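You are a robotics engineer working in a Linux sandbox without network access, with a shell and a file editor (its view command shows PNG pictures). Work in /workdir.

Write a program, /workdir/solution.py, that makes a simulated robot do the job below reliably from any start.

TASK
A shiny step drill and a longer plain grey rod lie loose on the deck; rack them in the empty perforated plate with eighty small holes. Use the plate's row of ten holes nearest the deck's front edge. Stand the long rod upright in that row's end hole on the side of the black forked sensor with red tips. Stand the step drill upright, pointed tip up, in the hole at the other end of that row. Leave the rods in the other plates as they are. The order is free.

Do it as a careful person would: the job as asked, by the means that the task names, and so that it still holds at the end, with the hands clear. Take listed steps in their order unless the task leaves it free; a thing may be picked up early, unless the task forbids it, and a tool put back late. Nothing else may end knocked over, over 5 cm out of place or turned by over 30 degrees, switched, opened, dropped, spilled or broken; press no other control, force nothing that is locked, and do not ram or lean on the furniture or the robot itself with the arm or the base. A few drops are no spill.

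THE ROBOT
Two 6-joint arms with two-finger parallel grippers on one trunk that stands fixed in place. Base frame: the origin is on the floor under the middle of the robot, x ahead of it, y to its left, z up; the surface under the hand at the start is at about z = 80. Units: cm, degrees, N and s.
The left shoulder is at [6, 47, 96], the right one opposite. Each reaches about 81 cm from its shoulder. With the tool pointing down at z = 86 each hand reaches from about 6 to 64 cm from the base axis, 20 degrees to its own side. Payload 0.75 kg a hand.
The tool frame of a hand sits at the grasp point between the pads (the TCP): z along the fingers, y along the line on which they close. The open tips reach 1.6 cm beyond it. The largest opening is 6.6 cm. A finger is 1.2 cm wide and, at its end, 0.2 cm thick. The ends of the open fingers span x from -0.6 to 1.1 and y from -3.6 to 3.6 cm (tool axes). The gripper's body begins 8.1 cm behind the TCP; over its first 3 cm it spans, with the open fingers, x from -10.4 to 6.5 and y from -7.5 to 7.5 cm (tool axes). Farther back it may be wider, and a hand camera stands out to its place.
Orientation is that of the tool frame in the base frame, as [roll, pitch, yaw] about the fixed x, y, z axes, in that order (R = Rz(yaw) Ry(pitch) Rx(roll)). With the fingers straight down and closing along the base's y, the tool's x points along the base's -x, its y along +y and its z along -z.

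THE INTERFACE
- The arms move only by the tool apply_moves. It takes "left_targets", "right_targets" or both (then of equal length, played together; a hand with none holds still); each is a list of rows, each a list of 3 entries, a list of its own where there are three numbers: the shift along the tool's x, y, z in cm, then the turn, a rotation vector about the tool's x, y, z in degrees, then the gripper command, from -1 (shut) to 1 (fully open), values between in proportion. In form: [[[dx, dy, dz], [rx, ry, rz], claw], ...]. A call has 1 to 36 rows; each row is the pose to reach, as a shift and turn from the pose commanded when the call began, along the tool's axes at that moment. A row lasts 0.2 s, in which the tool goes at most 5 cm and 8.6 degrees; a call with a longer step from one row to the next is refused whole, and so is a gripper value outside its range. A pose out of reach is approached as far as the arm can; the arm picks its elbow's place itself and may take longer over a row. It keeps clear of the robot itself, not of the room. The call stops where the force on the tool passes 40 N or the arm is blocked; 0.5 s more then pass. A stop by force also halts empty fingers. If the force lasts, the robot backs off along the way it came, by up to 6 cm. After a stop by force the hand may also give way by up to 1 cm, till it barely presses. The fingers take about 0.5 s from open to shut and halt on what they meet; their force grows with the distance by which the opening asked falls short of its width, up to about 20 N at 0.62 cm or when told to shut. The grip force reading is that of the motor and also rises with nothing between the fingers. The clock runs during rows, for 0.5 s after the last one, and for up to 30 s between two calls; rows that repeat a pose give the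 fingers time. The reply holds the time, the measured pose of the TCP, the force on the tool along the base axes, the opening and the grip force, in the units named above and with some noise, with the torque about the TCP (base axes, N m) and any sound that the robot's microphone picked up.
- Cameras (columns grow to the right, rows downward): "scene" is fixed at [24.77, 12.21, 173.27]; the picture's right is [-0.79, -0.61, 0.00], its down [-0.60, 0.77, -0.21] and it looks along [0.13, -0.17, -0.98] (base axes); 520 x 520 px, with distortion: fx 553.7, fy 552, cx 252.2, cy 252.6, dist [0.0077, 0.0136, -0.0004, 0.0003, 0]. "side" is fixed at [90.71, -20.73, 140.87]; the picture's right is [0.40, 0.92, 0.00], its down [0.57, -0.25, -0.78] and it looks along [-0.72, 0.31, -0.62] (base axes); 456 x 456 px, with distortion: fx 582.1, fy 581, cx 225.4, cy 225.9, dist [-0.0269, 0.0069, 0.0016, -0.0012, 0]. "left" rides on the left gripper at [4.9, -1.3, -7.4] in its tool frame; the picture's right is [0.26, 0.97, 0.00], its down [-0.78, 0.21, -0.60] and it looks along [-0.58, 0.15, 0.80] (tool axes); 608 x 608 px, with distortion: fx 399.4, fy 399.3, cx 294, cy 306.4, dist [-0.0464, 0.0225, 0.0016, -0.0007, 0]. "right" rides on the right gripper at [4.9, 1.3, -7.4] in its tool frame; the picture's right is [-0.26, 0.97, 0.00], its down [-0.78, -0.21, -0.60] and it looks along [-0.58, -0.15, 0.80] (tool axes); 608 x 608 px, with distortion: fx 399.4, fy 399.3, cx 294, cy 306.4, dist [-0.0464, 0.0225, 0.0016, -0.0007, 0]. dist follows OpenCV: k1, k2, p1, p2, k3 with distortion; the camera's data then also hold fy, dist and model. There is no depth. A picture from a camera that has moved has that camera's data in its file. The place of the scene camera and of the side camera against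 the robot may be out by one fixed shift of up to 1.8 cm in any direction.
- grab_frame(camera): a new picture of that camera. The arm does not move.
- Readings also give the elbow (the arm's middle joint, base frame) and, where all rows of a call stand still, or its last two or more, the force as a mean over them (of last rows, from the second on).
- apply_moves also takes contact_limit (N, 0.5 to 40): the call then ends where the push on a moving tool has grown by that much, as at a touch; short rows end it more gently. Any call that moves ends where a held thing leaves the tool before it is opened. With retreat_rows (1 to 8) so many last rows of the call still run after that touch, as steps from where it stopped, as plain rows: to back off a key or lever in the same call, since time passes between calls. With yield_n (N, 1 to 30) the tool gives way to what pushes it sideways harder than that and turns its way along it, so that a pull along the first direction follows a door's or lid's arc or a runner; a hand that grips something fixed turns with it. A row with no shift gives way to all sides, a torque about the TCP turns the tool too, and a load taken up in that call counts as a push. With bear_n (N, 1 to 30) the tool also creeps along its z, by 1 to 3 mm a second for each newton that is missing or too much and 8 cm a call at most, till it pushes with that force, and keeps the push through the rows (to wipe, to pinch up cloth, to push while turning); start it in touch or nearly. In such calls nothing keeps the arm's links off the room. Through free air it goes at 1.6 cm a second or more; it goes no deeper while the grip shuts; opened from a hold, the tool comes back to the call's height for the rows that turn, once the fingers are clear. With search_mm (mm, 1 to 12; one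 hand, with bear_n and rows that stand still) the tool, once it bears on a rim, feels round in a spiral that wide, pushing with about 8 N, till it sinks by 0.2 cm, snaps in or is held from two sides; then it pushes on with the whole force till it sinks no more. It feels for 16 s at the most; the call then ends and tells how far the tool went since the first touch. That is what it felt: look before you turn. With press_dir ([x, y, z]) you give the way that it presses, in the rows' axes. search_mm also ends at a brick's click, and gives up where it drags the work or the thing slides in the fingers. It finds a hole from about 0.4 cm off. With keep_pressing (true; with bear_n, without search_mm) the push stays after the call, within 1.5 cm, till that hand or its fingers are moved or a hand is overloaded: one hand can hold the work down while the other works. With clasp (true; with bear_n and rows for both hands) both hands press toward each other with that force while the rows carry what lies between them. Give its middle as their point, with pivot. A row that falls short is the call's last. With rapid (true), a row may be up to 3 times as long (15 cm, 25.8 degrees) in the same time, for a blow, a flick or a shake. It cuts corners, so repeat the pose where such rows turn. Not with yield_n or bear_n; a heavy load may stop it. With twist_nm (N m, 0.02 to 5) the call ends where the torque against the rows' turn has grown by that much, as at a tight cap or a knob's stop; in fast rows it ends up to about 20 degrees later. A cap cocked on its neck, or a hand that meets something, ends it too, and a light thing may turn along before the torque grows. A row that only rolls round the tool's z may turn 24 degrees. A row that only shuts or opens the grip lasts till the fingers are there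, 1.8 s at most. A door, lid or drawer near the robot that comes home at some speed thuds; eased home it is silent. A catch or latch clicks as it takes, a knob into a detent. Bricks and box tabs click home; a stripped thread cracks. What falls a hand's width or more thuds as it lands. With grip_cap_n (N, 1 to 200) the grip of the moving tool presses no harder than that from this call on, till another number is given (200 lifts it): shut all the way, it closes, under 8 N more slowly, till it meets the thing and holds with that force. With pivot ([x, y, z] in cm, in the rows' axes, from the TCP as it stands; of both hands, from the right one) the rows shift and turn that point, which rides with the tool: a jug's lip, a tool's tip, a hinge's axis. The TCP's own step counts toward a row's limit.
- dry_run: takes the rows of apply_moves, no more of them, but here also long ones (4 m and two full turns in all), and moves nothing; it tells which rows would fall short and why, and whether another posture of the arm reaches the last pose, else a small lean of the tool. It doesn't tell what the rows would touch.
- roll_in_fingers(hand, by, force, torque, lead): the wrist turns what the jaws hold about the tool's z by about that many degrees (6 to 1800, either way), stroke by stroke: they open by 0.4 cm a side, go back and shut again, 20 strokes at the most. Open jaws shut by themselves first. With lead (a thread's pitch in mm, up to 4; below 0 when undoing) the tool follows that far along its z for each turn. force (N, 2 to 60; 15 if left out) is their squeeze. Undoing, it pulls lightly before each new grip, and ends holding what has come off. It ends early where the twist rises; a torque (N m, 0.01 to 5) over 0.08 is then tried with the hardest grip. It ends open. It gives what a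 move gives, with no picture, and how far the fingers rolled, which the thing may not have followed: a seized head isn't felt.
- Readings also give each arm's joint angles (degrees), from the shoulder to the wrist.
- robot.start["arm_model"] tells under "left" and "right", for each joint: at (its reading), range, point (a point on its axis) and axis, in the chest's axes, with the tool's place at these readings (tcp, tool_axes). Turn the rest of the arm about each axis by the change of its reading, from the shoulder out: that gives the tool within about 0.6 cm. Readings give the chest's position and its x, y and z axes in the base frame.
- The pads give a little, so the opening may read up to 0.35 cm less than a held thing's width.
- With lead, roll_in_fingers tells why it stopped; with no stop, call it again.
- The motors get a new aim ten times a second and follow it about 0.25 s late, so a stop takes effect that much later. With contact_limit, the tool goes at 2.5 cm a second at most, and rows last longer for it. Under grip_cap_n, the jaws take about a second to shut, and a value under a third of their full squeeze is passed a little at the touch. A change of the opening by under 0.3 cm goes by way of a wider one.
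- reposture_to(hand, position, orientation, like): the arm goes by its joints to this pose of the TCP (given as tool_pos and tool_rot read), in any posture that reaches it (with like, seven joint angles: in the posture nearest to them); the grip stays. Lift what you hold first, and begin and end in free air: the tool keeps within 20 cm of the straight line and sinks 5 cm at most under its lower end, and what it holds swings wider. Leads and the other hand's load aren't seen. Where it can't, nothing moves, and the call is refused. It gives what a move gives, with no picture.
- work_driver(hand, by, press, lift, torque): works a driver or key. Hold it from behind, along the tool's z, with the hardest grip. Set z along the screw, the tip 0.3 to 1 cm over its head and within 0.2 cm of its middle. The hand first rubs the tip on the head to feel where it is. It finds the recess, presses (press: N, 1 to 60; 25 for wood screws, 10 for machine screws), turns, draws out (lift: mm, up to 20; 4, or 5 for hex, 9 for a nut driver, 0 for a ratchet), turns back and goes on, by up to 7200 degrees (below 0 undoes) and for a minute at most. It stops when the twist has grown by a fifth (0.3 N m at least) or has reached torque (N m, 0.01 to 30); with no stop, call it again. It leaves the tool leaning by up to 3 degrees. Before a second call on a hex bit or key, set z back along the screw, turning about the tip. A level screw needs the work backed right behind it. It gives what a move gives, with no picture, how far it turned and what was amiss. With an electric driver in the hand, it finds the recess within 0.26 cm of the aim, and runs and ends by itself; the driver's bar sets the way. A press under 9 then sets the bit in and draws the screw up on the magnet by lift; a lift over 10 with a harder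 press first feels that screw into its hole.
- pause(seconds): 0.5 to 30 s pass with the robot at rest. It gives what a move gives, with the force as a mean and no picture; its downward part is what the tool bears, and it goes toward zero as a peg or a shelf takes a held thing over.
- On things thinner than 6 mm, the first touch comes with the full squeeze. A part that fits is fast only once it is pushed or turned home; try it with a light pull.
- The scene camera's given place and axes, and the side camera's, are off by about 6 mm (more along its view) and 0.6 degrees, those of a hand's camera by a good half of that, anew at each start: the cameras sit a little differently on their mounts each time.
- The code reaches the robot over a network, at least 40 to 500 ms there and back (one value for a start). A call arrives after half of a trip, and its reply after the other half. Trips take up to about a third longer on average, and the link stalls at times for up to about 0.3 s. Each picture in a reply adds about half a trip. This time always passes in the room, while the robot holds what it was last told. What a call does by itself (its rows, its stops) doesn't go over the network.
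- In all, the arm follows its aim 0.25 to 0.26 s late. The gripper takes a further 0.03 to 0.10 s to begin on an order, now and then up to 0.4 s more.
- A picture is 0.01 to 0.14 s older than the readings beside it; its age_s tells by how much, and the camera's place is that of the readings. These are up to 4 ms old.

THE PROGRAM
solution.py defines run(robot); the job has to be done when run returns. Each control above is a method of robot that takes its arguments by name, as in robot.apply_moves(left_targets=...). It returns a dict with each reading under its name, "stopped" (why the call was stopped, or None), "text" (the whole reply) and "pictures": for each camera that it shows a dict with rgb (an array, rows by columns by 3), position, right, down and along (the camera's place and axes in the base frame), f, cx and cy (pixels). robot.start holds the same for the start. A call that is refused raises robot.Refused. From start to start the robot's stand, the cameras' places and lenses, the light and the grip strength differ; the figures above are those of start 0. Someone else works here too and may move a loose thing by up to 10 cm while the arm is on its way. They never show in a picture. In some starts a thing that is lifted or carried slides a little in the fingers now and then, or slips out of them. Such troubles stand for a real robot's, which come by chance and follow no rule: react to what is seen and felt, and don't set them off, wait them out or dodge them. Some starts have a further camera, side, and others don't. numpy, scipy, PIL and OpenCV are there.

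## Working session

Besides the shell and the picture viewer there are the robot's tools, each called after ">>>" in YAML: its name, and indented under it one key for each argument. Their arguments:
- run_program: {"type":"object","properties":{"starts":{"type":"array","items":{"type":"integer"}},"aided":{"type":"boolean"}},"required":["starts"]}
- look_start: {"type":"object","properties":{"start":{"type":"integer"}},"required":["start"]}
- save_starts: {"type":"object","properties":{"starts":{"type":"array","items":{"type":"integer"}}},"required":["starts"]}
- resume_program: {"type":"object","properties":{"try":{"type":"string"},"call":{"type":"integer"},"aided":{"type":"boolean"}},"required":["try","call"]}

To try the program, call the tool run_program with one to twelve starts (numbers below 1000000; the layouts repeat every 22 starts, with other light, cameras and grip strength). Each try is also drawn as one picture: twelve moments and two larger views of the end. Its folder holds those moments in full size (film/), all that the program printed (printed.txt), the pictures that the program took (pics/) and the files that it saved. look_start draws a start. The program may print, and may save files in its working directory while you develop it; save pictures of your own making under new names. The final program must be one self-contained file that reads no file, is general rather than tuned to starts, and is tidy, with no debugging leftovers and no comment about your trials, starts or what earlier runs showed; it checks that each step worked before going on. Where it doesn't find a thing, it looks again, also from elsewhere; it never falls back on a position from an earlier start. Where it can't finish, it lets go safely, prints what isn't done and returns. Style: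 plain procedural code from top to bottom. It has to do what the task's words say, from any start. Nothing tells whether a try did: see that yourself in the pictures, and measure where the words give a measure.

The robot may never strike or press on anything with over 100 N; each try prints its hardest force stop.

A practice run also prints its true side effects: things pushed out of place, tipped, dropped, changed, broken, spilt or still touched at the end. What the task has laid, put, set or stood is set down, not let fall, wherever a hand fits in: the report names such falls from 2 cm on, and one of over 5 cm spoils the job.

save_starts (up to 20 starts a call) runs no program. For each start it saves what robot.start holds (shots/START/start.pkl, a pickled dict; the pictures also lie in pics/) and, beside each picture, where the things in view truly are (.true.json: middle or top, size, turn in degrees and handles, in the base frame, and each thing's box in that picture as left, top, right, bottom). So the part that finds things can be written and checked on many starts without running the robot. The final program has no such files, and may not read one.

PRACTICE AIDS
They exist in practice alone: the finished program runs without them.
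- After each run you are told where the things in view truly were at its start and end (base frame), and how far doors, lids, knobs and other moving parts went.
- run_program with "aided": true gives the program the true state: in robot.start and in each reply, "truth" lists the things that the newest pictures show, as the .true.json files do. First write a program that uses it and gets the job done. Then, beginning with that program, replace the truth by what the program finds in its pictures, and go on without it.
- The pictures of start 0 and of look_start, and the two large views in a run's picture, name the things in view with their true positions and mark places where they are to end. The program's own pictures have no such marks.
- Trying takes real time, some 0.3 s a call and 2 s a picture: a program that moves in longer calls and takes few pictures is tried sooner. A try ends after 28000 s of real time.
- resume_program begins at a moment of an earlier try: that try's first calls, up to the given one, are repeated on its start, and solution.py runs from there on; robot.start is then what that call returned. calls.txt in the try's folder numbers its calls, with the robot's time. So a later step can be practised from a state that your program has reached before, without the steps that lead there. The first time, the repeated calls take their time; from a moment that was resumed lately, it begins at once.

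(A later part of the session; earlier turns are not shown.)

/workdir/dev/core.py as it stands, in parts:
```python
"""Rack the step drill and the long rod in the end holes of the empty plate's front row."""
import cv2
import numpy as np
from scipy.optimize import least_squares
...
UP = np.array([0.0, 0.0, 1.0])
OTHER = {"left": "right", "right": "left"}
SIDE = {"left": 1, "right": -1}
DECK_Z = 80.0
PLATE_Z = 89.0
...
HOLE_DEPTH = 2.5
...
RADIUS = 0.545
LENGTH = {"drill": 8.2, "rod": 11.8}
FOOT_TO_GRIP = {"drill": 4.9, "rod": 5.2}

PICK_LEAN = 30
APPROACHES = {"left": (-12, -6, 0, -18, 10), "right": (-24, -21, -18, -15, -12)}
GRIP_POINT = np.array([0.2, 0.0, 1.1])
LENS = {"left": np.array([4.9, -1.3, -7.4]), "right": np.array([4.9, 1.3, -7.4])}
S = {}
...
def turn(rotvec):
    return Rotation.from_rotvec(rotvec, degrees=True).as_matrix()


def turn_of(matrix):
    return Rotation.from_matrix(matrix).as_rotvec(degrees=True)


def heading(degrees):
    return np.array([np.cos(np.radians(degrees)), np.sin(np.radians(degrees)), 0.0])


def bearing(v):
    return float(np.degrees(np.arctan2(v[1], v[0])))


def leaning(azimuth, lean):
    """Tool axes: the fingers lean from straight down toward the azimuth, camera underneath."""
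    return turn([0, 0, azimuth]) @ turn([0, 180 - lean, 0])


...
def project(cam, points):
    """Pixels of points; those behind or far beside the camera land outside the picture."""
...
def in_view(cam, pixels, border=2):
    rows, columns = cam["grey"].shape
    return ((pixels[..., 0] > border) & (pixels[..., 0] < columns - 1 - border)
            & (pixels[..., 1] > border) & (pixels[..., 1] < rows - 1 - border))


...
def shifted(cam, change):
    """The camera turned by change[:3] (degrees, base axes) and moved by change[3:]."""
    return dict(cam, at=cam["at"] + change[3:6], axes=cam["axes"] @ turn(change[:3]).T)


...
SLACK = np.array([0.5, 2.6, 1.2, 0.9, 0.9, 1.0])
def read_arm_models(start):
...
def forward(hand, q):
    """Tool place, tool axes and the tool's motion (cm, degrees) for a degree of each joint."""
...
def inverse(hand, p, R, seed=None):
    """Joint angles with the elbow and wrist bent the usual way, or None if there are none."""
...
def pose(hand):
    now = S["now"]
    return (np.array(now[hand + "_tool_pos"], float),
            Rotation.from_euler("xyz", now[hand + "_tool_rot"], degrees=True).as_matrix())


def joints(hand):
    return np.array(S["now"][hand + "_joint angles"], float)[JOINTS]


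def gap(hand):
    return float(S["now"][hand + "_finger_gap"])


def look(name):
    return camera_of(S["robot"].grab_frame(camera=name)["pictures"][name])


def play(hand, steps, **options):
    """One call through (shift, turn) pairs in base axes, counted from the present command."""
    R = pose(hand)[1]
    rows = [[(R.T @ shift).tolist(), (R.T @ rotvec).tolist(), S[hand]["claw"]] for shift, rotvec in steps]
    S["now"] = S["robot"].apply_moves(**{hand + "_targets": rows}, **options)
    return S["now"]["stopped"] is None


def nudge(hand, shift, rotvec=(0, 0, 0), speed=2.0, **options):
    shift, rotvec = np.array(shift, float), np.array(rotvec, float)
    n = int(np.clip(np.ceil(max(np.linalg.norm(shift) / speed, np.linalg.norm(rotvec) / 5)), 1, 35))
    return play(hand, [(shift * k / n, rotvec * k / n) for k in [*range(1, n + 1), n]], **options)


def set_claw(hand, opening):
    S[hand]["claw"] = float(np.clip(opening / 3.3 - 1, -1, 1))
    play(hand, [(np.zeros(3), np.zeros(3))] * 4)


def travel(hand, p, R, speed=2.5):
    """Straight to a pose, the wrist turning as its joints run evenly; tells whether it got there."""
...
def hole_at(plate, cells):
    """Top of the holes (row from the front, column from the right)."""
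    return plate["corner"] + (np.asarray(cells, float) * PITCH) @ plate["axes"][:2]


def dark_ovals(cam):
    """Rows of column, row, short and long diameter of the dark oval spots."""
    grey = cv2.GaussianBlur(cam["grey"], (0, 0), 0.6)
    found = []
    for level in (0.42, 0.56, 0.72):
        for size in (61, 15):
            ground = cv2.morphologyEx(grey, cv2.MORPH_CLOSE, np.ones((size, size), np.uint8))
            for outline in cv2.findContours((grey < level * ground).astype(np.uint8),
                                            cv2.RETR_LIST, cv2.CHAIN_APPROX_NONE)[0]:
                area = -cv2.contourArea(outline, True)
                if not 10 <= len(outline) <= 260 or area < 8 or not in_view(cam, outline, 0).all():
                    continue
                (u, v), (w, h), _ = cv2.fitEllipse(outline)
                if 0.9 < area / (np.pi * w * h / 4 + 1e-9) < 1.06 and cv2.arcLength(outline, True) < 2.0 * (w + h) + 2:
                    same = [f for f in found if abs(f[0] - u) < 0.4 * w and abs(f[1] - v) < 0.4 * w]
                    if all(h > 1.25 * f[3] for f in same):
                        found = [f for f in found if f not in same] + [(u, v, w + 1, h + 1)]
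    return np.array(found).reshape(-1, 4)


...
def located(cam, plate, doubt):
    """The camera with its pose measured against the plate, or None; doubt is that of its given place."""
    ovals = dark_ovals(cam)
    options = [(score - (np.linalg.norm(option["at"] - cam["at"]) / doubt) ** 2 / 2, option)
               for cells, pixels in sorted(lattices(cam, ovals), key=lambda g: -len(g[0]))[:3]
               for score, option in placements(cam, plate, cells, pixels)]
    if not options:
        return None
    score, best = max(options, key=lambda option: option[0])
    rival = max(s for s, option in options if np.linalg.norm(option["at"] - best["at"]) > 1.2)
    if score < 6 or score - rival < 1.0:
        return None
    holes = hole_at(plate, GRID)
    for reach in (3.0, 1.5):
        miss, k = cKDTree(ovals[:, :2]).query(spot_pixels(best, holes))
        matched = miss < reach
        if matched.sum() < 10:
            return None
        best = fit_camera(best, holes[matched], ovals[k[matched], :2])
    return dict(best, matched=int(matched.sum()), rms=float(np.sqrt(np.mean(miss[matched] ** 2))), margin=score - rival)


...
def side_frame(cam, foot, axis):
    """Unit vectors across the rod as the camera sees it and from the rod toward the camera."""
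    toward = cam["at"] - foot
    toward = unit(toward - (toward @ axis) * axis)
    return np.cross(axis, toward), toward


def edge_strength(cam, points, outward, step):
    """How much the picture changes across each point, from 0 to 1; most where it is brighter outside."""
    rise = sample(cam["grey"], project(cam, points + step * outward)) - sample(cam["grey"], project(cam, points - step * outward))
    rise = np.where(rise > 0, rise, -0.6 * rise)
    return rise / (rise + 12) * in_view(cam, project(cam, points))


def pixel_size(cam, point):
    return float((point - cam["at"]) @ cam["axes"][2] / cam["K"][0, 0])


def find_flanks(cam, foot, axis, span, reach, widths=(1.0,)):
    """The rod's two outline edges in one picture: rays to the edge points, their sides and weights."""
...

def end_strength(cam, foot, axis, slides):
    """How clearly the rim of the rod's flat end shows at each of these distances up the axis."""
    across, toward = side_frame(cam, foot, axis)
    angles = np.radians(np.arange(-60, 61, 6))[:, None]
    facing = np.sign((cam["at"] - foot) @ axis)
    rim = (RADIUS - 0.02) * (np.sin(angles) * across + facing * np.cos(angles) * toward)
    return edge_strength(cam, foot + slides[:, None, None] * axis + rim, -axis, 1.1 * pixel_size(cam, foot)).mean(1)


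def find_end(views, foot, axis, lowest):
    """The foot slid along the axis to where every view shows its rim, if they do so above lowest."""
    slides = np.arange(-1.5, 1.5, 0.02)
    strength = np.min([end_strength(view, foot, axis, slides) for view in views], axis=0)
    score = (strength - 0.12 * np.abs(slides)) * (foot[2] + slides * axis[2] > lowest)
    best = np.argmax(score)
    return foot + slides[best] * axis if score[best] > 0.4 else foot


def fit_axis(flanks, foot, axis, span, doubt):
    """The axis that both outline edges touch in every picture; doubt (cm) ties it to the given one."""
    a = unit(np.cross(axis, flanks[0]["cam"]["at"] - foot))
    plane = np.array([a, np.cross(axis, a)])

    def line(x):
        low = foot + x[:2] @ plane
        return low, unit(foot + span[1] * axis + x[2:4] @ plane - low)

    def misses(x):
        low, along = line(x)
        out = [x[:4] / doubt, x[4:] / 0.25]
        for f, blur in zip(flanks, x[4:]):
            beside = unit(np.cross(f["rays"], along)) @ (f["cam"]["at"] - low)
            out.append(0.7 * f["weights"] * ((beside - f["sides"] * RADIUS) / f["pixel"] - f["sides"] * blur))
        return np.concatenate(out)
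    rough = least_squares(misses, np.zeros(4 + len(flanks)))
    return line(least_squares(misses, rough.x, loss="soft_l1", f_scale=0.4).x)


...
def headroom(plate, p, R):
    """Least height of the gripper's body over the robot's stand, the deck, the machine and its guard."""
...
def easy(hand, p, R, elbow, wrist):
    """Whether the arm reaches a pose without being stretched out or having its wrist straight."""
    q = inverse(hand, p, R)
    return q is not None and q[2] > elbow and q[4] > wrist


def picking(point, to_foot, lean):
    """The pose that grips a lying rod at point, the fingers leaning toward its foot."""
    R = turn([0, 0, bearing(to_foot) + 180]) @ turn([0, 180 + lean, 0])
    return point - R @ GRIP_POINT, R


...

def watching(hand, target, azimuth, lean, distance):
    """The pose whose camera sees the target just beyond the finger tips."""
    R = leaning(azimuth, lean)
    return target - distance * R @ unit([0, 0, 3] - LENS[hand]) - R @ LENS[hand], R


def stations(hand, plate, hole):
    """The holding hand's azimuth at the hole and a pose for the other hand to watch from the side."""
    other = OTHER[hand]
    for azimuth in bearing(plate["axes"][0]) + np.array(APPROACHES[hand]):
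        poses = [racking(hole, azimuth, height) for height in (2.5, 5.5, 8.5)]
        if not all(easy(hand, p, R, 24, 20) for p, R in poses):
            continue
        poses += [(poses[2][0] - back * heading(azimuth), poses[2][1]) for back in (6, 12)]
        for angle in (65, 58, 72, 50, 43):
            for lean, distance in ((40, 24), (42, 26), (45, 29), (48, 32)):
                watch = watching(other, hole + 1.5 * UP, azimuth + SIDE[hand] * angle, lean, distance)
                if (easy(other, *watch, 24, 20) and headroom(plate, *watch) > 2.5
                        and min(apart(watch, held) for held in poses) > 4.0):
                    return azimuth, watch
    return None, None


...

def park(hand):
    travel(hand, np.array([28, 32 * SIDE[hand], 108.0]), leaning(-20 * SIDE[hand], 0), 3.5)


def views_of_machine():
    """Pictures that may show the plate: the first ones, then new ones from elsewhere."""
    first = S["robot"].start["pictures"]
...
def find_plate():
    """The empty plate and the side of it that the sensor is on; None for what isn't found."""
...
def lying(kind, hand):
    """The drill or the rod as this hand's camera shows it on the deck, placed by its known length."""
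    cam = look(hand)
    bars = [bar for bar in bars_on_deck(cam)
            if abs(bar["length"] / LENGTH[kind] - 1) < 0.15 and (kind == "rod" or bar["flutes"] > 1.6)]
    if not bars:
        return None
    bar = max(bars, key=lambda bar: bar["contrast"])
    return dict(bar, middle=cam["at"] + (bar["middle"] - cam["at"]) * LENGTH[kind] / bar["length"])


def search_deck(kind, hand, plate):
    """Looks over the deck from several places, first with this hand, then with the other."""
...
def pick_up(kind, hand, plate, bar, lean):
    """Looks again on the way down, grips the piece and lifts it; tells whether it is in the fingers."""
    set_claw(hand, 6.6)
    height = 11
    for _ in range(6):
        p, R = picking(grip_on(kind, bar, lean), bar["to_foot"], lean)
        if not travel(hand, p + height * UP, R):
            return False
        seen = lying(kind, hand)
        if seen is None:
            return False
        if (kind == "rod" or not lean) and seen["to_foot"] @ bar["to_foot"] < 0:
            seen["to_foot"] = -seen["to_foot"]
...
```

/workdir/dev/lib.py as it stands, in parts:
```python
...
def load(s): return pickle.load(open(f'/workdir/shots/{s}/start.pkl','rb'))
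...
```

```bash
cd /workdir; python3 - <<'E'
s=open('src/f_rod.py').read()
old=s[s.index("def end_strength"):s.index("def fit_axis")]
new='''def end_strength(cam, foot, axis, slides):
    """How clearly the rim of the rod's flat end shows at each distance up the axis; NaN out of view."""
    across, toward = side_frame(cam, foot, axis)
    angles = np.radians(np.arange(-60, 61, 6))[:, None]
    facing = np.sign((cam["at"] - foot) @ axis)
    rims = foot + slides[:, None, None] * axis + (RADIUS - 0.02) * (np.sin(angles) * across + facing * np.cos(angles) * toward)
    strength = edge_strength(cam, rims, -axis, 1.1 * pixel_size(cam, foot)).mean(1)
    return np.where(in_view(cam, project(cam, rims), 4).all(1), strength, np.nan)


def find_end(views, foot, axis, lowest):
    """The foot slid along the axis to where the views agree on its rim, above the height lowest; or None."""
    slides = np.arange(-1.6, 1.6, 0.02)
    strength = np.nan_to_num(np.fmin.reduce([end_strength(view, foot, axis, slides) for view in views]))
    score = (strength - 0.12 * np.abs(slides)) * (foot[2] + slides * axis[2] > lowest)
    best = np.argmax(score)
    S["dbg"] = "end %.2f %.2f" % (slides[best], strength[best])  #DBG
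    return foot + slides[best] * axis if score[best] > 0.38 else None


'''
s=s.replace(old,new)
s=s.rstrip()+'''


def measure_rod(views, foot, axis, grip, ground):
    """A held piece, from the holder's view and perhaps the watcher's, starting from a guess of it."""
    end = None
    for reaches, widths in ((((0.6, 0.4), (1.1, 0.6)), np.linspace(0.88, 1.12, 9)),
                            (((0.1, 0.1), (0.15, 0.15)), (0.97, 1.0, 1.03))):
        first = 0.2 + max(ground - foot[2], 0)
        span = (first, max(first + 1.2, min((grip - foot) @ axis - 1.0, 4.2)))
        flanks = [find_flanks(view, foot, axis, span, reach, widths if view is views[0] else (1.0,))
                  for view, reach in zip(views, reaches)]
        foot, axis = fit_axis(flanks, foot, axis, span, 0.4)
        if foot[2] > ground + 0.9:
            end = find_end(views, foot, axis, ground + 0.4)
            foot = foot if end is None else end
    return {"foot": foot, "axis": axis, "free": (grip - foot) @ axis, "end seen": end is not None,
            "clear": min(f["clear"] for f in flanks)}


'''
open('src/f_rod.py','w').write(s)
s=open('src/e_plate.py').read()
s=s.replace('''    return dict(best, matched=int(matched.sum()), rms=float(np.sqrt(np.mean(miss[matched] ** 2))), margin=score - rival)
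''','''    best = dict(best, matched=int(matched.sum()), margin=score - rival)  #DBG
    return best
''')
open('src/e_plate.py','w').write(s)
s=open('src/g_plan.py').read()
old=s[s.index("def picking"):s.index("def watching")]
new='''def picking(point, toward, lean):
    """The pose that grips a lying rod at point, the fingers leaning along it, camera on top."""
    R = leaning(bearing(toward) + 180, -lean)
    return point - R @ GRIP_POINT, R


def can_pick(hand, plate, point, toward, lean):
    p, R = picking(point, toward, lean)
    return headroom(plate, p, R) > 1.0 and all(easy(hand, p + height * UP, R, 26, 14) for height in (0, 11))


def racking(hole, azimuth, height, tip=0):
    """The pose that holds a rod upright, or tipped forward, with its grip so high above the hole."""
    R = leaning(azimuth, 90 - PICK_LEAN - tip)
    return hole + height * UP - R @ GRIP_POINT, R


'''
s=s.replace(old,new)
s=s.replace('''        poses = [racking(hole, azimuth, height) for height in (2.5, 5.5, 8.5)]
        if not all(easy(hand, p, R, 24, 20) for p, R in poses):
            continue
''','''        poses = [racking(hole, azimuth, height, TIP) for height in (2.5, 5.5, 8)]
        if not all(easy(hand, p, R, 30, 20) for p, R in poses):
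            continue
''').replace("easy(other, *watch, 24, 20)","easy(other, *watch, 30, 20)")
open('src/g_plan.py','w').write(s)
s=open('src/a_head.py').read()
s=s.replace('PICK_LEAN = 30\n','PICK_LEAN = 30\nTIP = 4.5\n').replace('"right": (-24, -21, -18, -15, -12)','"right": (-24, -21, -18, -15, -12, -8)')
open('src/a_head.py','w').write(s)
E
cat > src/i_pick.py <<'E'
# ---------------------------------------------------------------- picking up and laying down

def holding(hand):
    return S[hand]["claw"] == -1 and 0.5 < gap(hand) < 1.4


def touch_deck(hand, z):
    """Down till the fingers touch; z is where the tool should be by then."""
    for _ in range(3):
        nudge(hand, (z - 1.8 - pose(hand)[0][2]) * UP, speed=0.25, contact_limit=5)
        note("touch %.2f" % (pose(hand)[0][2] - z), hand)  #DBG
        if pose(hand)[0][2] < z + 0.9:
            break


def pick_up(kind, hand, plate, middle, toward, lean, offset):
    """Grips the piece so far toward one end from its middle and lifts it; tells whether it is held."""
    set_claw(hand, 6.6)
    height = 11
    for _ in range(8):
        p, R = picking(middle + offset * toward, toward, lean)
        travel(hand, p + height * UP, R)
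        bar = lying(kind, hand)
        note("pick look %d %s" % (height, bar and (bar["middle"], round(bearing(bar["to_foot"])), "L%.1f f%.1f" % (bar["length"], bar["flutes"]))))  #DBG
        if bar is None and height < 20:
            height = 20
            continue
        if bar is None or (kind == "drill" and offset and bar["to_foot"] @ toward < 0):
            return False
        along = bar["to_foot"] * np.sign(bar["to_foot"] @ toward)
        moved = np.linalg.norm(bar["middle"] - middle) + 8 * np.linalg.norm(along - toward)
        middle, toward = bar["middle"], along
        if height == 6 and moved < 2:
            break
        if moved > 4 and not can_pick(hand, plate, middle + offset * toward, toward, lean):
            return False
        height = 11 if moved > 6 else 6
    else:
        return False
    p, R = picking(middle + offset * toward, toward, lean)
    set_claw(hand, 3.6)
    travel(hand, p + 2.0 * UP, R, 1.2)
    touch_deck(hand, p[2])
    set_claw(hand, 0)
    note("shut", hand)  #DBG
    if not holding(hand):
        set_claw(hand, 3.6)
    nudge(hand, 11 * UP, speed=1.2)
    note("lifted", hand)  #DBG
    return holding(hand)


def resting_place(plate, hand):
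    """A place on the deck in front of this hand's hole."""
    return (end_hole(plate, hand) - 24.5 * plate["axes"][0]) * [1, 1, 0] + (DECK_Z + RADIUS) * UP


def lay_down(hand, point, toward, lean):
    """Lays what the hand holds on the deck and lifts the open fingers."""
    p, R = picking(point, toward, lean)
    for height, speed in ((12, 2.5), (4, 1.2)):
        if holding(hand):
            travel(hand, p + height * UP, R, speed)
    if holding(hand):
        touch_deck(hand, p[2])
    set_claw(hand, 3.0)
    nudge(hand, 12 * UP)
    set_claw(hand, 6.6)


def lay_better(kind, hand, plate, bar):
    """Moves a piece that lies awkwardly to where this hand can take it; tells whether that could be tried."""
    place = resting_place(plate, hand)
    for mover, lean, sign, angle in product((hand, OTHER[hand]), (18, 30), (1, -1), (10, -10, 30, -30)):
        ahead = heading(SIDE[hand] * angle)
        if (can_pick(hand, plate, place, ahead, PICK_LEAN)
                and can_pick(mover, plate, bar["middle"], sign * bar["to_foot"], lean)
                and can_pick(mover, plate, place, (sign if kind == "drill" else 1) * ahead, lean)):
            note("lay better %s %s %s %s" % (mover, lean, sign, angle))  #DBG
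            park(OTHER[mover])
            if pick_up(kind, mover, plate, bar["middle"], sign * bar["to_foot"], lean, 0):
                lay_down(mover, place, (sign if kind == "drill" else 1) * ahead, lean)
            return True
    return False


def measure_hold(kind, hand):
    """How the piece sits in the fingers, or None if it sits badly for racking."""
    cam, (p, R) = look(hand), pose(hand)
    grip, axis = p + R @ GRIP_POINT, R @ leaning(0, 90 - PICK_LEAN).T @ UP
    rod = measure_rod([cam], grip - FOOT_TO_GRIP[kind] * axis, axis, grip, DECK_Z)
    note("hold %s %s free %.2f clear %.2f %s" % (R.T @ (rod["foot"] - p), R.T @ rod["axis"], rod["free"], rod["clear"], S["dbg"]))  #DBG
    if rod["clear"] > 0.35 and rod["end seen"] and 3.9 < rod["free"] < 6.1:
        return in_camera(cam, rod)
    return None


def in_camera(cam, rod):
    """A held piece in the axes of the holder's camera, where it stays while the hand moves."""
    return {"foot": cam["axes"] @ (rod["foot"] - cam["at"]), "axis": cam["axes"] @ rod["axis"], "free": rod["free"]}


E
cat > src/j_rack.py <<'E'
# ---------------------------------------------------------------- racking

def true_view(hand, plate):
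    """The hand's picture with the camera's true pose, and whether the plate in it has told that pose."""
    cam, arm = look(hand), S[hand]
    known = arm["error"] is not None
    guess = shifted(cam, arm["error"]) if known else cam
    true = located(guess, plate, 0.8 if known else 2.0)
    if true:
        arm["error"] = np.r_[turn_of(true["axes"].T @ cam["axes"]), true["at"] - cam["at"]]
    return dict(true or guess, given=cam, located=true is not None)


def true_point(hand, view, offset):
    """Where a point of the tool truly is, by the true pose of its camera."""
    p, R = pose(hand)
    return view["at"] + (p + R @ offset - view["given"]["at"]) @ view["given"]["axes"].T @ view["axes"]


def sight(hand, plate, hold):
    """The held piece over the plate, as both hands' cameras show it."""
    own, side = true_view(hand, plate), true_view(OTHER[hand], plate)
    rod = measure_rod([own, side], own["at"] + hold["foot"] @ own["axes"], hold["axis"] @ own["axes"],
                      true_point(hand, own, GRIP_POINT), PLATE_Z)
    rod["tcp"] = true_point(hand, own, np.zeros(3))
    rod["sure"] = rod["clear"] > 0.3 and all(S[name]["error"] is not None for name in OTHER)
    if rod["sure"]:
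        hold.update(in_camera(own, rod))
    note_rod(hand, rod, own, side)  #DBG
    return rod


def come_down_to(hand, shift, rotvec):
    """A small move that ends on the way down, so that each joint trails its command alike each time."""
    J = forward(hand, joints(hand))[2]
    rising = np.linalg.solve(J, [0, 0, 1.0, 0, 0, 0])
    sense = np.r_[1, np.sign(J[2, 1]), np.sign(rising[2:])]
    goal, detour = np.r_[shift, rotvec], J @ (0.7 * rising + SLACK * sense)
    n = int(np.clip(max(np.linalg.norm(rotvec) / 3, np.linalg.norm(shift)), 3, 20))
    way = [(goal + detour) * k / n for k in range(1, n + 1)]
    way += [goal + detour * part for part in (1, 0.85, 0.7, 0.55, 0.4, 0.28, 0.17, 0.08, 0)]
    play(hand, [(step[:3], step[3:]) for step in way])


def line_up(hand, plate, hole, azimuth, hold):
    """Brings the foot just over the hole, tipped so that its low edge goes in first; the piece, or None."""
    aim, tipped = hole - 0.06 * heading(azimuth), turn(TIP * heading(azimuth + 90)) @ UP
    end_seen = False
    for step in range(9):
        rod = sight(hand, plate, hold)
        if not holding(hand):
            return None
        if not rod["sure"]:
            nudge(hand, (0.8 if step % 2 == 0 else -0.5) * UP + 0.4 * heading(azimuth + 120 * step))
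            continue
        end_seen = end_seen or rod["end seen"]
        miss, twist = aim - rod["foot"], np.degrees(np.cross(rod["axis"], tipped))
        off = np.linalg.norm(miss[:2])
        if end_seen and off < 0.06 + 0.005 * step and np.linalg.norm(twist) < 2.2 and -1.3 < miss[2] < 0:
            return rod
        if joints(hand)[2] < 28:
            twist[2] -= 4 * SIDE[hand]
        height = 0.8 if end_seen and off < 0.6 and np.linalg.norm(twist) < 4 else 1.8
        come_down_to(hand, miss + height * UP + (turn(twist) - np.eye(3)) @ (rod["tcp"] - rod["foot"]), twist)
    return None


def enter(hand, plate, hole, hold, rod):
    """Lowers the foot onto the hole and bears on it lightly; the piece if its foot has gone in, else None."""
    nudge(hand, (PLATE_Z - 0.35 - rod["foot"][2]) * UP, speed=0.3)
    for pushes_left in (2, 1, 0):
        rod = sight(hand, plate, hold)
        depth, miss = PLATE_Z - rod["foot"][2], (hole - rod["foot"]) * [1, 1, 0]
        if not holding(hand) or np.linalg.norm(miss) > 0.17 + 0.15 * max(depth, 0):
            return None
        if depth > 0.35:
            return rod
        if pushes_left:
            nudge(hand, 0.6 * miss - 0.4 * UP, speed=0.12)
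    return None


def sink(hand, plate, hole, hold):
    """Rights the piece by bringing the grip over the hole on the way down; returns the depth reached."""
    depth, stalls = 0, 0
    for _ in range(12):
        own = true_view(hand, plate)
        grip = own["at"] + (hold["foot"] + hold["free"] * hold["axis"]) @ own["axes"]
        reached = PLATE_Z + hold["free"] - grip[2]
        stalls, depth = stalls + 1 if reached < depth + 0.12 else 0, reached
        note("sink %s depth %.2f %s" % (grip - hole, depth, own["located"]), hand)  #DBG
        if depth > HOLE_DEPTH - 0.15 or stalls > (1 if depth > HOLE_DEPTH - 0.5 else 2) or not holding(hand):
            break
        miss = (hole - grip) * [1, 1, 0]
        aside = np.clip(0.7 * miss, -0.25, 0.25) * (np.linalg.norm(miss) > 0.08)
        nudge(hand, aside - np.clip(HOLE_DEPTH + 0.1 - depth, 0.3, 0.55) * UP, speed=0.15)
    return depth


def stands(hand, plate, hole):
    """Whether both hands' cameras show an upright piece in the hole."""
    views = [true_view(name, plate) for name in (hand, OTHER[hand])]
    clear = [find_flanks(view, hole, UP, (0.3, 2.0), (0.1, 0.15))["clear"] for view in views]
    note("stands %s" % np.round(clear, 2))  #DBG
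    return min(clear) > 0.3 and np.mean(clear) > 0.5


def stand_in_hole(hand, plate, azimuth, watch, hold):
    """Carries the held piece to its hole, stands it there and lets go; tells whether it stands."""
    hole = end_hole(plate, hand)
    S[hand]["error"] = S[OTHER[hand]]["error"] = None
    S["hole"], S["az"] = hole, azimuth  #DBG
    p, R = racking(hole, azimuth, hold["free"] + 3.2)
    travel(hand, p - 15 * heading(azimuth) + 2 * UP, R)
    note("staged", hand)  #DBG
    if not holding(hand):
        return False
    travel(OTHER[hand], *watch)
    travel(hand, p, R, 1.5)
    note("hover", hand)  #DBG
    done = False
    for _ in range(6):
        rod = holding(hand) and line_up(hand, plate, hole, azimuth, hold)
        if rod and enter(hand, plate, hole, hold, rod) and sink(hand, plate, hole, hold) > 1.2 and holding(hand):
            set_claw(hand, 3.0)
        if not holding(hand):
            set_claw(hand, 4.0)
            nudge(hand, 4.5 * UP - 6 * heading(azimuth), speed=0.8)
            done = stands(hand, plate, hole)
            break
        rise = p[2] - pose(hand)[0][2]
        nudge(hand, np.clip(rise, 1.0, 6.0) * UP, speed=0.5)
    here, R = pose(hand)
    travel(hand, (here - 9 * heading(azimuth)) * [1, 1, 0] + (p[2] + 4) * UP, R)
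    park(OTHER[hand])
    return done


E
cat > src/k_job.py <<'E'
# ---------------------------------------------------------------- the job

def rack(kind, hand, plate):
    """Racks one piece in the end hole on this hand's side; returns what went wrong, or None."""
    azimuth, watch = stations(hand, plate, end_hole(plate, hand))
    if watch is None:
        return "its hole is out of reach"
    offset = LENGTH[kind] / 2 - FOOT_TO_GRIP[kind]
    for _ in range(9):
        bar = search_deck(kind, hand, plate)
        note("%s az %.0f bar %s" % (kind, azimuth, bar and (bar["middle"], round(bearing(bar["to_foot"])))))  #DBG
        if bar is None:
            return "it is seen neither on the deck nor in its hole"
        ends = [bar["to_foot"]] if kind == "drill" else sorted([bar["to_foot"], -bar["to_foot"]], key=lambda v: -v[0])
        ends = [v for v in ends if can_pick(hand, plate, bar["middle"] + offset * v, v, PICK_LEAN)]
        if not ends:
            if not lay_better(kind, hand, plate, bar):
                return "it lies where no hand can take it"
            continue
        park(OTHER[hand])
        if pick_up(kind, hand, plate, bar["middle"], ends[0], PICK_LEAN, offset):
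            hold = measure_hold(kind, hand)
            if hold and stand_in_hole(hand, plate, azimuth, watch, hold):
                return None
            put_back(hand, plate)
    return "it would not go into its hole"


def put_back(hand, plate):
    if holding(hand):
        note("put back")  #DBG
        lay_down(hand, resting_place(plate, hand), heading(10 * SIDE[hand]), PICK_LEAN)


def run(robot):
    robot = Spy(robot)  #DBG
    S.update(robot=robot, now=robot.start)
    read_arm_models(robot.start)
    plate, side = find_plate()
    note("plate %s %s" % (plate and (plate["corner"], round(bearing(plate["axes"][0]), 1)), side))  #DBG
    if side is None:
        print("Nothing is racked: the", "sensor" if plate else "empty plate", "was not found.")
        return
    for kind, hand in (("drill", OTHER[side]), ("rod", side)):
        trouble = rack(kind, hand, plate)
        print(f"The {kind} is not racked: {trouble}." if trouble else f"The {kind} stands in its hole.")
    for hand in OTHER:
        park(hand)
    dump()  #DBG
E
python3 - <<'E'
s=open('/workdir/src/a_head.py').read()
s=s.replace('import cv2\n','from itertools import product\n\nimport cv2\n'); open('/workdir/src/a_head.py','w').write(s)
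s=open('/workdir/src/e_plate.py').read()
s=s.replace('''def dark_ovals(cam):''','''def end_hole(plate, side):
    return hole_at(plate, (0, 9 if side == "left" else 0))


def dark_ovals(cam):'''); open('/workdir/src/e_plate.py','w').write(s)
s=open('/workdir/src/h_find.py').read()
s=s.replace('''def park(hand):
    travel(hand, np.array([28, 32 * SIDE[hand], 108.0]), leaning(-20 * SIDE[hand], 0), 3.5)
''','''def park(hand):
    """Back and to the side, fingers down and open."""
    p = np.array([28, 32 * SIDE[hand], 108.0])
    if np.linalg.norm(pose(hand)[0] - p) > 3:
        travel(hand, p, leaning(-20 * SIDE[hand], 0), 3.5)
''').replace('''    cam = look(hand)
    bars = [bar''','''    set_claw(hand, 6.6)
    cam = look(hand)
    bars = [bar''').replace("fingers down and open.","fingers down.")
open('/workdir/src/h_find.py','w').write(s)
s=open('/workdir/src/d_arm.py').read()
s=s.replace('''    S[hand]["claw"] = float(np.clip(opening / 3.3 - 1, -1, 1))
    play(hand, [(np.zeros(3), np.zeros(3))] * 4)
''','''    claw = float(np.clip(opening / 3.3 - 1, -1, 1))
    if claw != S[hand]["claw"]:
        S[hand]["claw"] = claw
        play(hand, [(np.zeros(3), np.zeros(3))] * 4)
''').replace('''    S["now"] = S["robot"].apply_moves(**{hand + "_targets": rows}, **options)
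''','''    try:
        S["now"] = S["robot"].apply_moves(**{hand + "_targets": rows}, **options)
    except S["robot"].Refused as refusal:
        print("A move was refused:", refusal)
        return False
    if S["now"]["stopped"] and "contact_limit" not in options: note("STOP " + S["now"]["stopped"][:150], hand)  #DBG
''')
open('/workdir/src/d_arm.py','w').write(s)
s=open('/workdir/src/j_rack.py').read()
s=s.replace("    travel(OTHER[hand], *watch)\n","    set_claw(OTHER[hand], 6.6)\n    travel(OTHER[hand], *watch)\n")
open('/workdir/src/j_rack.py','w').write(s)
E
cat > dev/dbg.py <<'E'

import pickle, time
np.set_printoptions(precision=2,suppress=True,linewidth=170)
LOG=[]
class Spy:
    def __init__(s,r): s.r=r; s.start=r.start; s.Refused=r.Refused
    def __getattr__(s,n):
        f=getattr(s.r,n)
        def g(**k):
            r=f(**k)
            LOG.append((n,k,{a:b for a,b in r.items() if a not in ('pictures','text')})); return r
        return g
NOTES=[]
def note(text,hand=None):
    r=S['now']
    if hand: text+=' | %s F%s gap %s q%s'%(r[hand+'_tool_pos'],np.round(r[hand+'_wrist_force']).astype(int),r[hand+'_finger_gap'],np.round(joints(hand)).astype(int))
    NOTES.append('%3d %5.1f %s'%(len(LOG),r['clock'],' '.join(text.replace('array','').split()))); open('notes.txt','a').write(NOTES[-1]+'\n')
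def note_rod(hand,rod,own,side):
    fw=heading(S['az']); A=np.array([fw,np.cross(UP,fw),UP])
    note('  foot %s lean %s free %.2f clear %.2f %s n%s/%s elbow %.0f'%(A@(rod['foot']-S['hole']),np.round(np.degrees(A@rod['axis'])[:2],1),rod['free'],rod['clear'],S.pop('dbg',''),own.get('matched'),side.get('matched'),joints(hand)[2]))
def dump(): pickle.dump(LOG,open('log.pkl','wb'))
E
cat > dev/mk.sh <<'E'
cd /workdir
cat src/[a-k]_*.py dev/dbg.py > dev/core.py
cat src/[a-k]_*.py | grep -v '#DBG' > dev/final.py
if [ "$1" = final ]; then cp dev/final.py solution.py; else cp dev/core.py solution.py; fi
python3 -c "import solution"; python3 -m pyflakes dev/final.py 2>/dev/null
E
sh dev/mk.sh; cat > dev/t17.py <<'E'
import sys,time; sys.path.insert(0,'/workdir/dev')
from lib import load,truth
from core import *
np.set_printoptions(precision=1,suppress=True,linewidth=200)
read_arm_models(load(0))
for y0 in (0,-5,-10):
  for e in ([0,0,0],[1.5,1.5,0],[1.5,-1.5,0],[2.5,2.5,0],[2.5,-2.5,0]):
    plate={'corner':np.array([56.43,-7.2+y0,89])+e,'axes':turn([0,0,0.85]).T}; o=''
    for hand in ('right','left'):
        h=end_hole(plate,hand); az,w=stations(hand,plate,h)
        if w is None: o+=' %s None'%hand; continue
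        p,R=w; c=p+R@LENS[OTHER[hand]]
        o+=' %s az %.0f el %.0f room %.1f view az %.0f d %.0f el %.0f'%(hand,az,inverse(hand,*racking(h,az,6,TIP))[2],headroom(plate,*racking(h,az,2.5,TIP)),bearing(h-c),np.linalg.norm(h-c),inverse(OTHER[hand],p,R)[2])
    print(y0,e,o)
E
python3 dev/t17.py
```

```text
0 [0, 0, 0]  right az -23 el 37 room 1.9 view az -81 d 30 el 62 left az -11 el 81 room 2.8 view az 47 d 30 el 95
0 [1.5, 1.5, 0]  right az -14 el 41 room -1.4 view az -72 d 30 el 75 left az -11 el 81 room 2.8 view az 47 d 30 el 89
0 [1.5, -1.5, 0]  right az -23 el 39 room 1.9 view az -81 d 30 el 53 left az -11 el 73 room 2.8 view az 47 d 30 el 94
0 [2.5, 2.5, 0]  right az -11 el 36 room -2.9 view az -69 d 30 el 78 left az -11 el 81 room 2.8 view az 47 d 30 el 85
0 [2.5, -2.5, 0]  right az -23 el 40 room 1.9 view az -81 d 30 el 45 left az -11 el 68 room 2.8 view az 47 d 30 el 94
-5 [0, 0, 0]  right az -23 el 60 room 1.9 view az -81 d 30 el 51 left az -11 el 67 room 2.8 view az 47 d 30 el 103
-5 [1.5, 1.5, 0]  right az -23 el 49 room 1.9 view az -81 d 30 el 48 left az -11 el 68 room 2.8 view az 47 d 30 el 98
-5 [1.5, -1.5, 0]  right az -23 el 61 room 1.9 view az -81 d 30 el 39 left az -11 el 58 room 2.8 view az 47 d 30 el 103
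-5 [2.5, 2.5, 0]  right az -23 el 40 room 1.9 view az -81 d 30 el 45 left az -11 el 68 room 2.8 view az 47 d 30 el 94
-5 [2.5, -2.5, 0]  right az -23 el 61 room 1.9 view az -81 d 32 el 47 left az -11 el 51 room 2.8 view az 47 d 30 el 102
-10 [0, 0, 0]  right az -23 el 75 room 1.9 view az -81 d 30 el 34 left az -11 el 49 room 2.8 view az 47 d 30 el 110
-10 [1.5, 1.5, 0]  right az -23 el 67 room 1.9 view az -81 d 32 el 49 left az -11 el 50 room 2.8 view az 47 d 30 el 105
-10 [1.5, -1.5, 0]  right az -23 el 75 room 1.9 view az -81 d 32 el 39 left az -17 el 43 room 2.8 view az 41 d 30 el 111
-10 [2.5, 2.5, 0]  right az -23 el 61 room 1.9 view az -81 d 32 el 47 left az -11 el 51 room 2.8 view az 47 d 30 el 102
-10 [2.5, -2.5, 0]  right az -23 el 75 room 1.9 view az -74 d 32 el 52 left None
```

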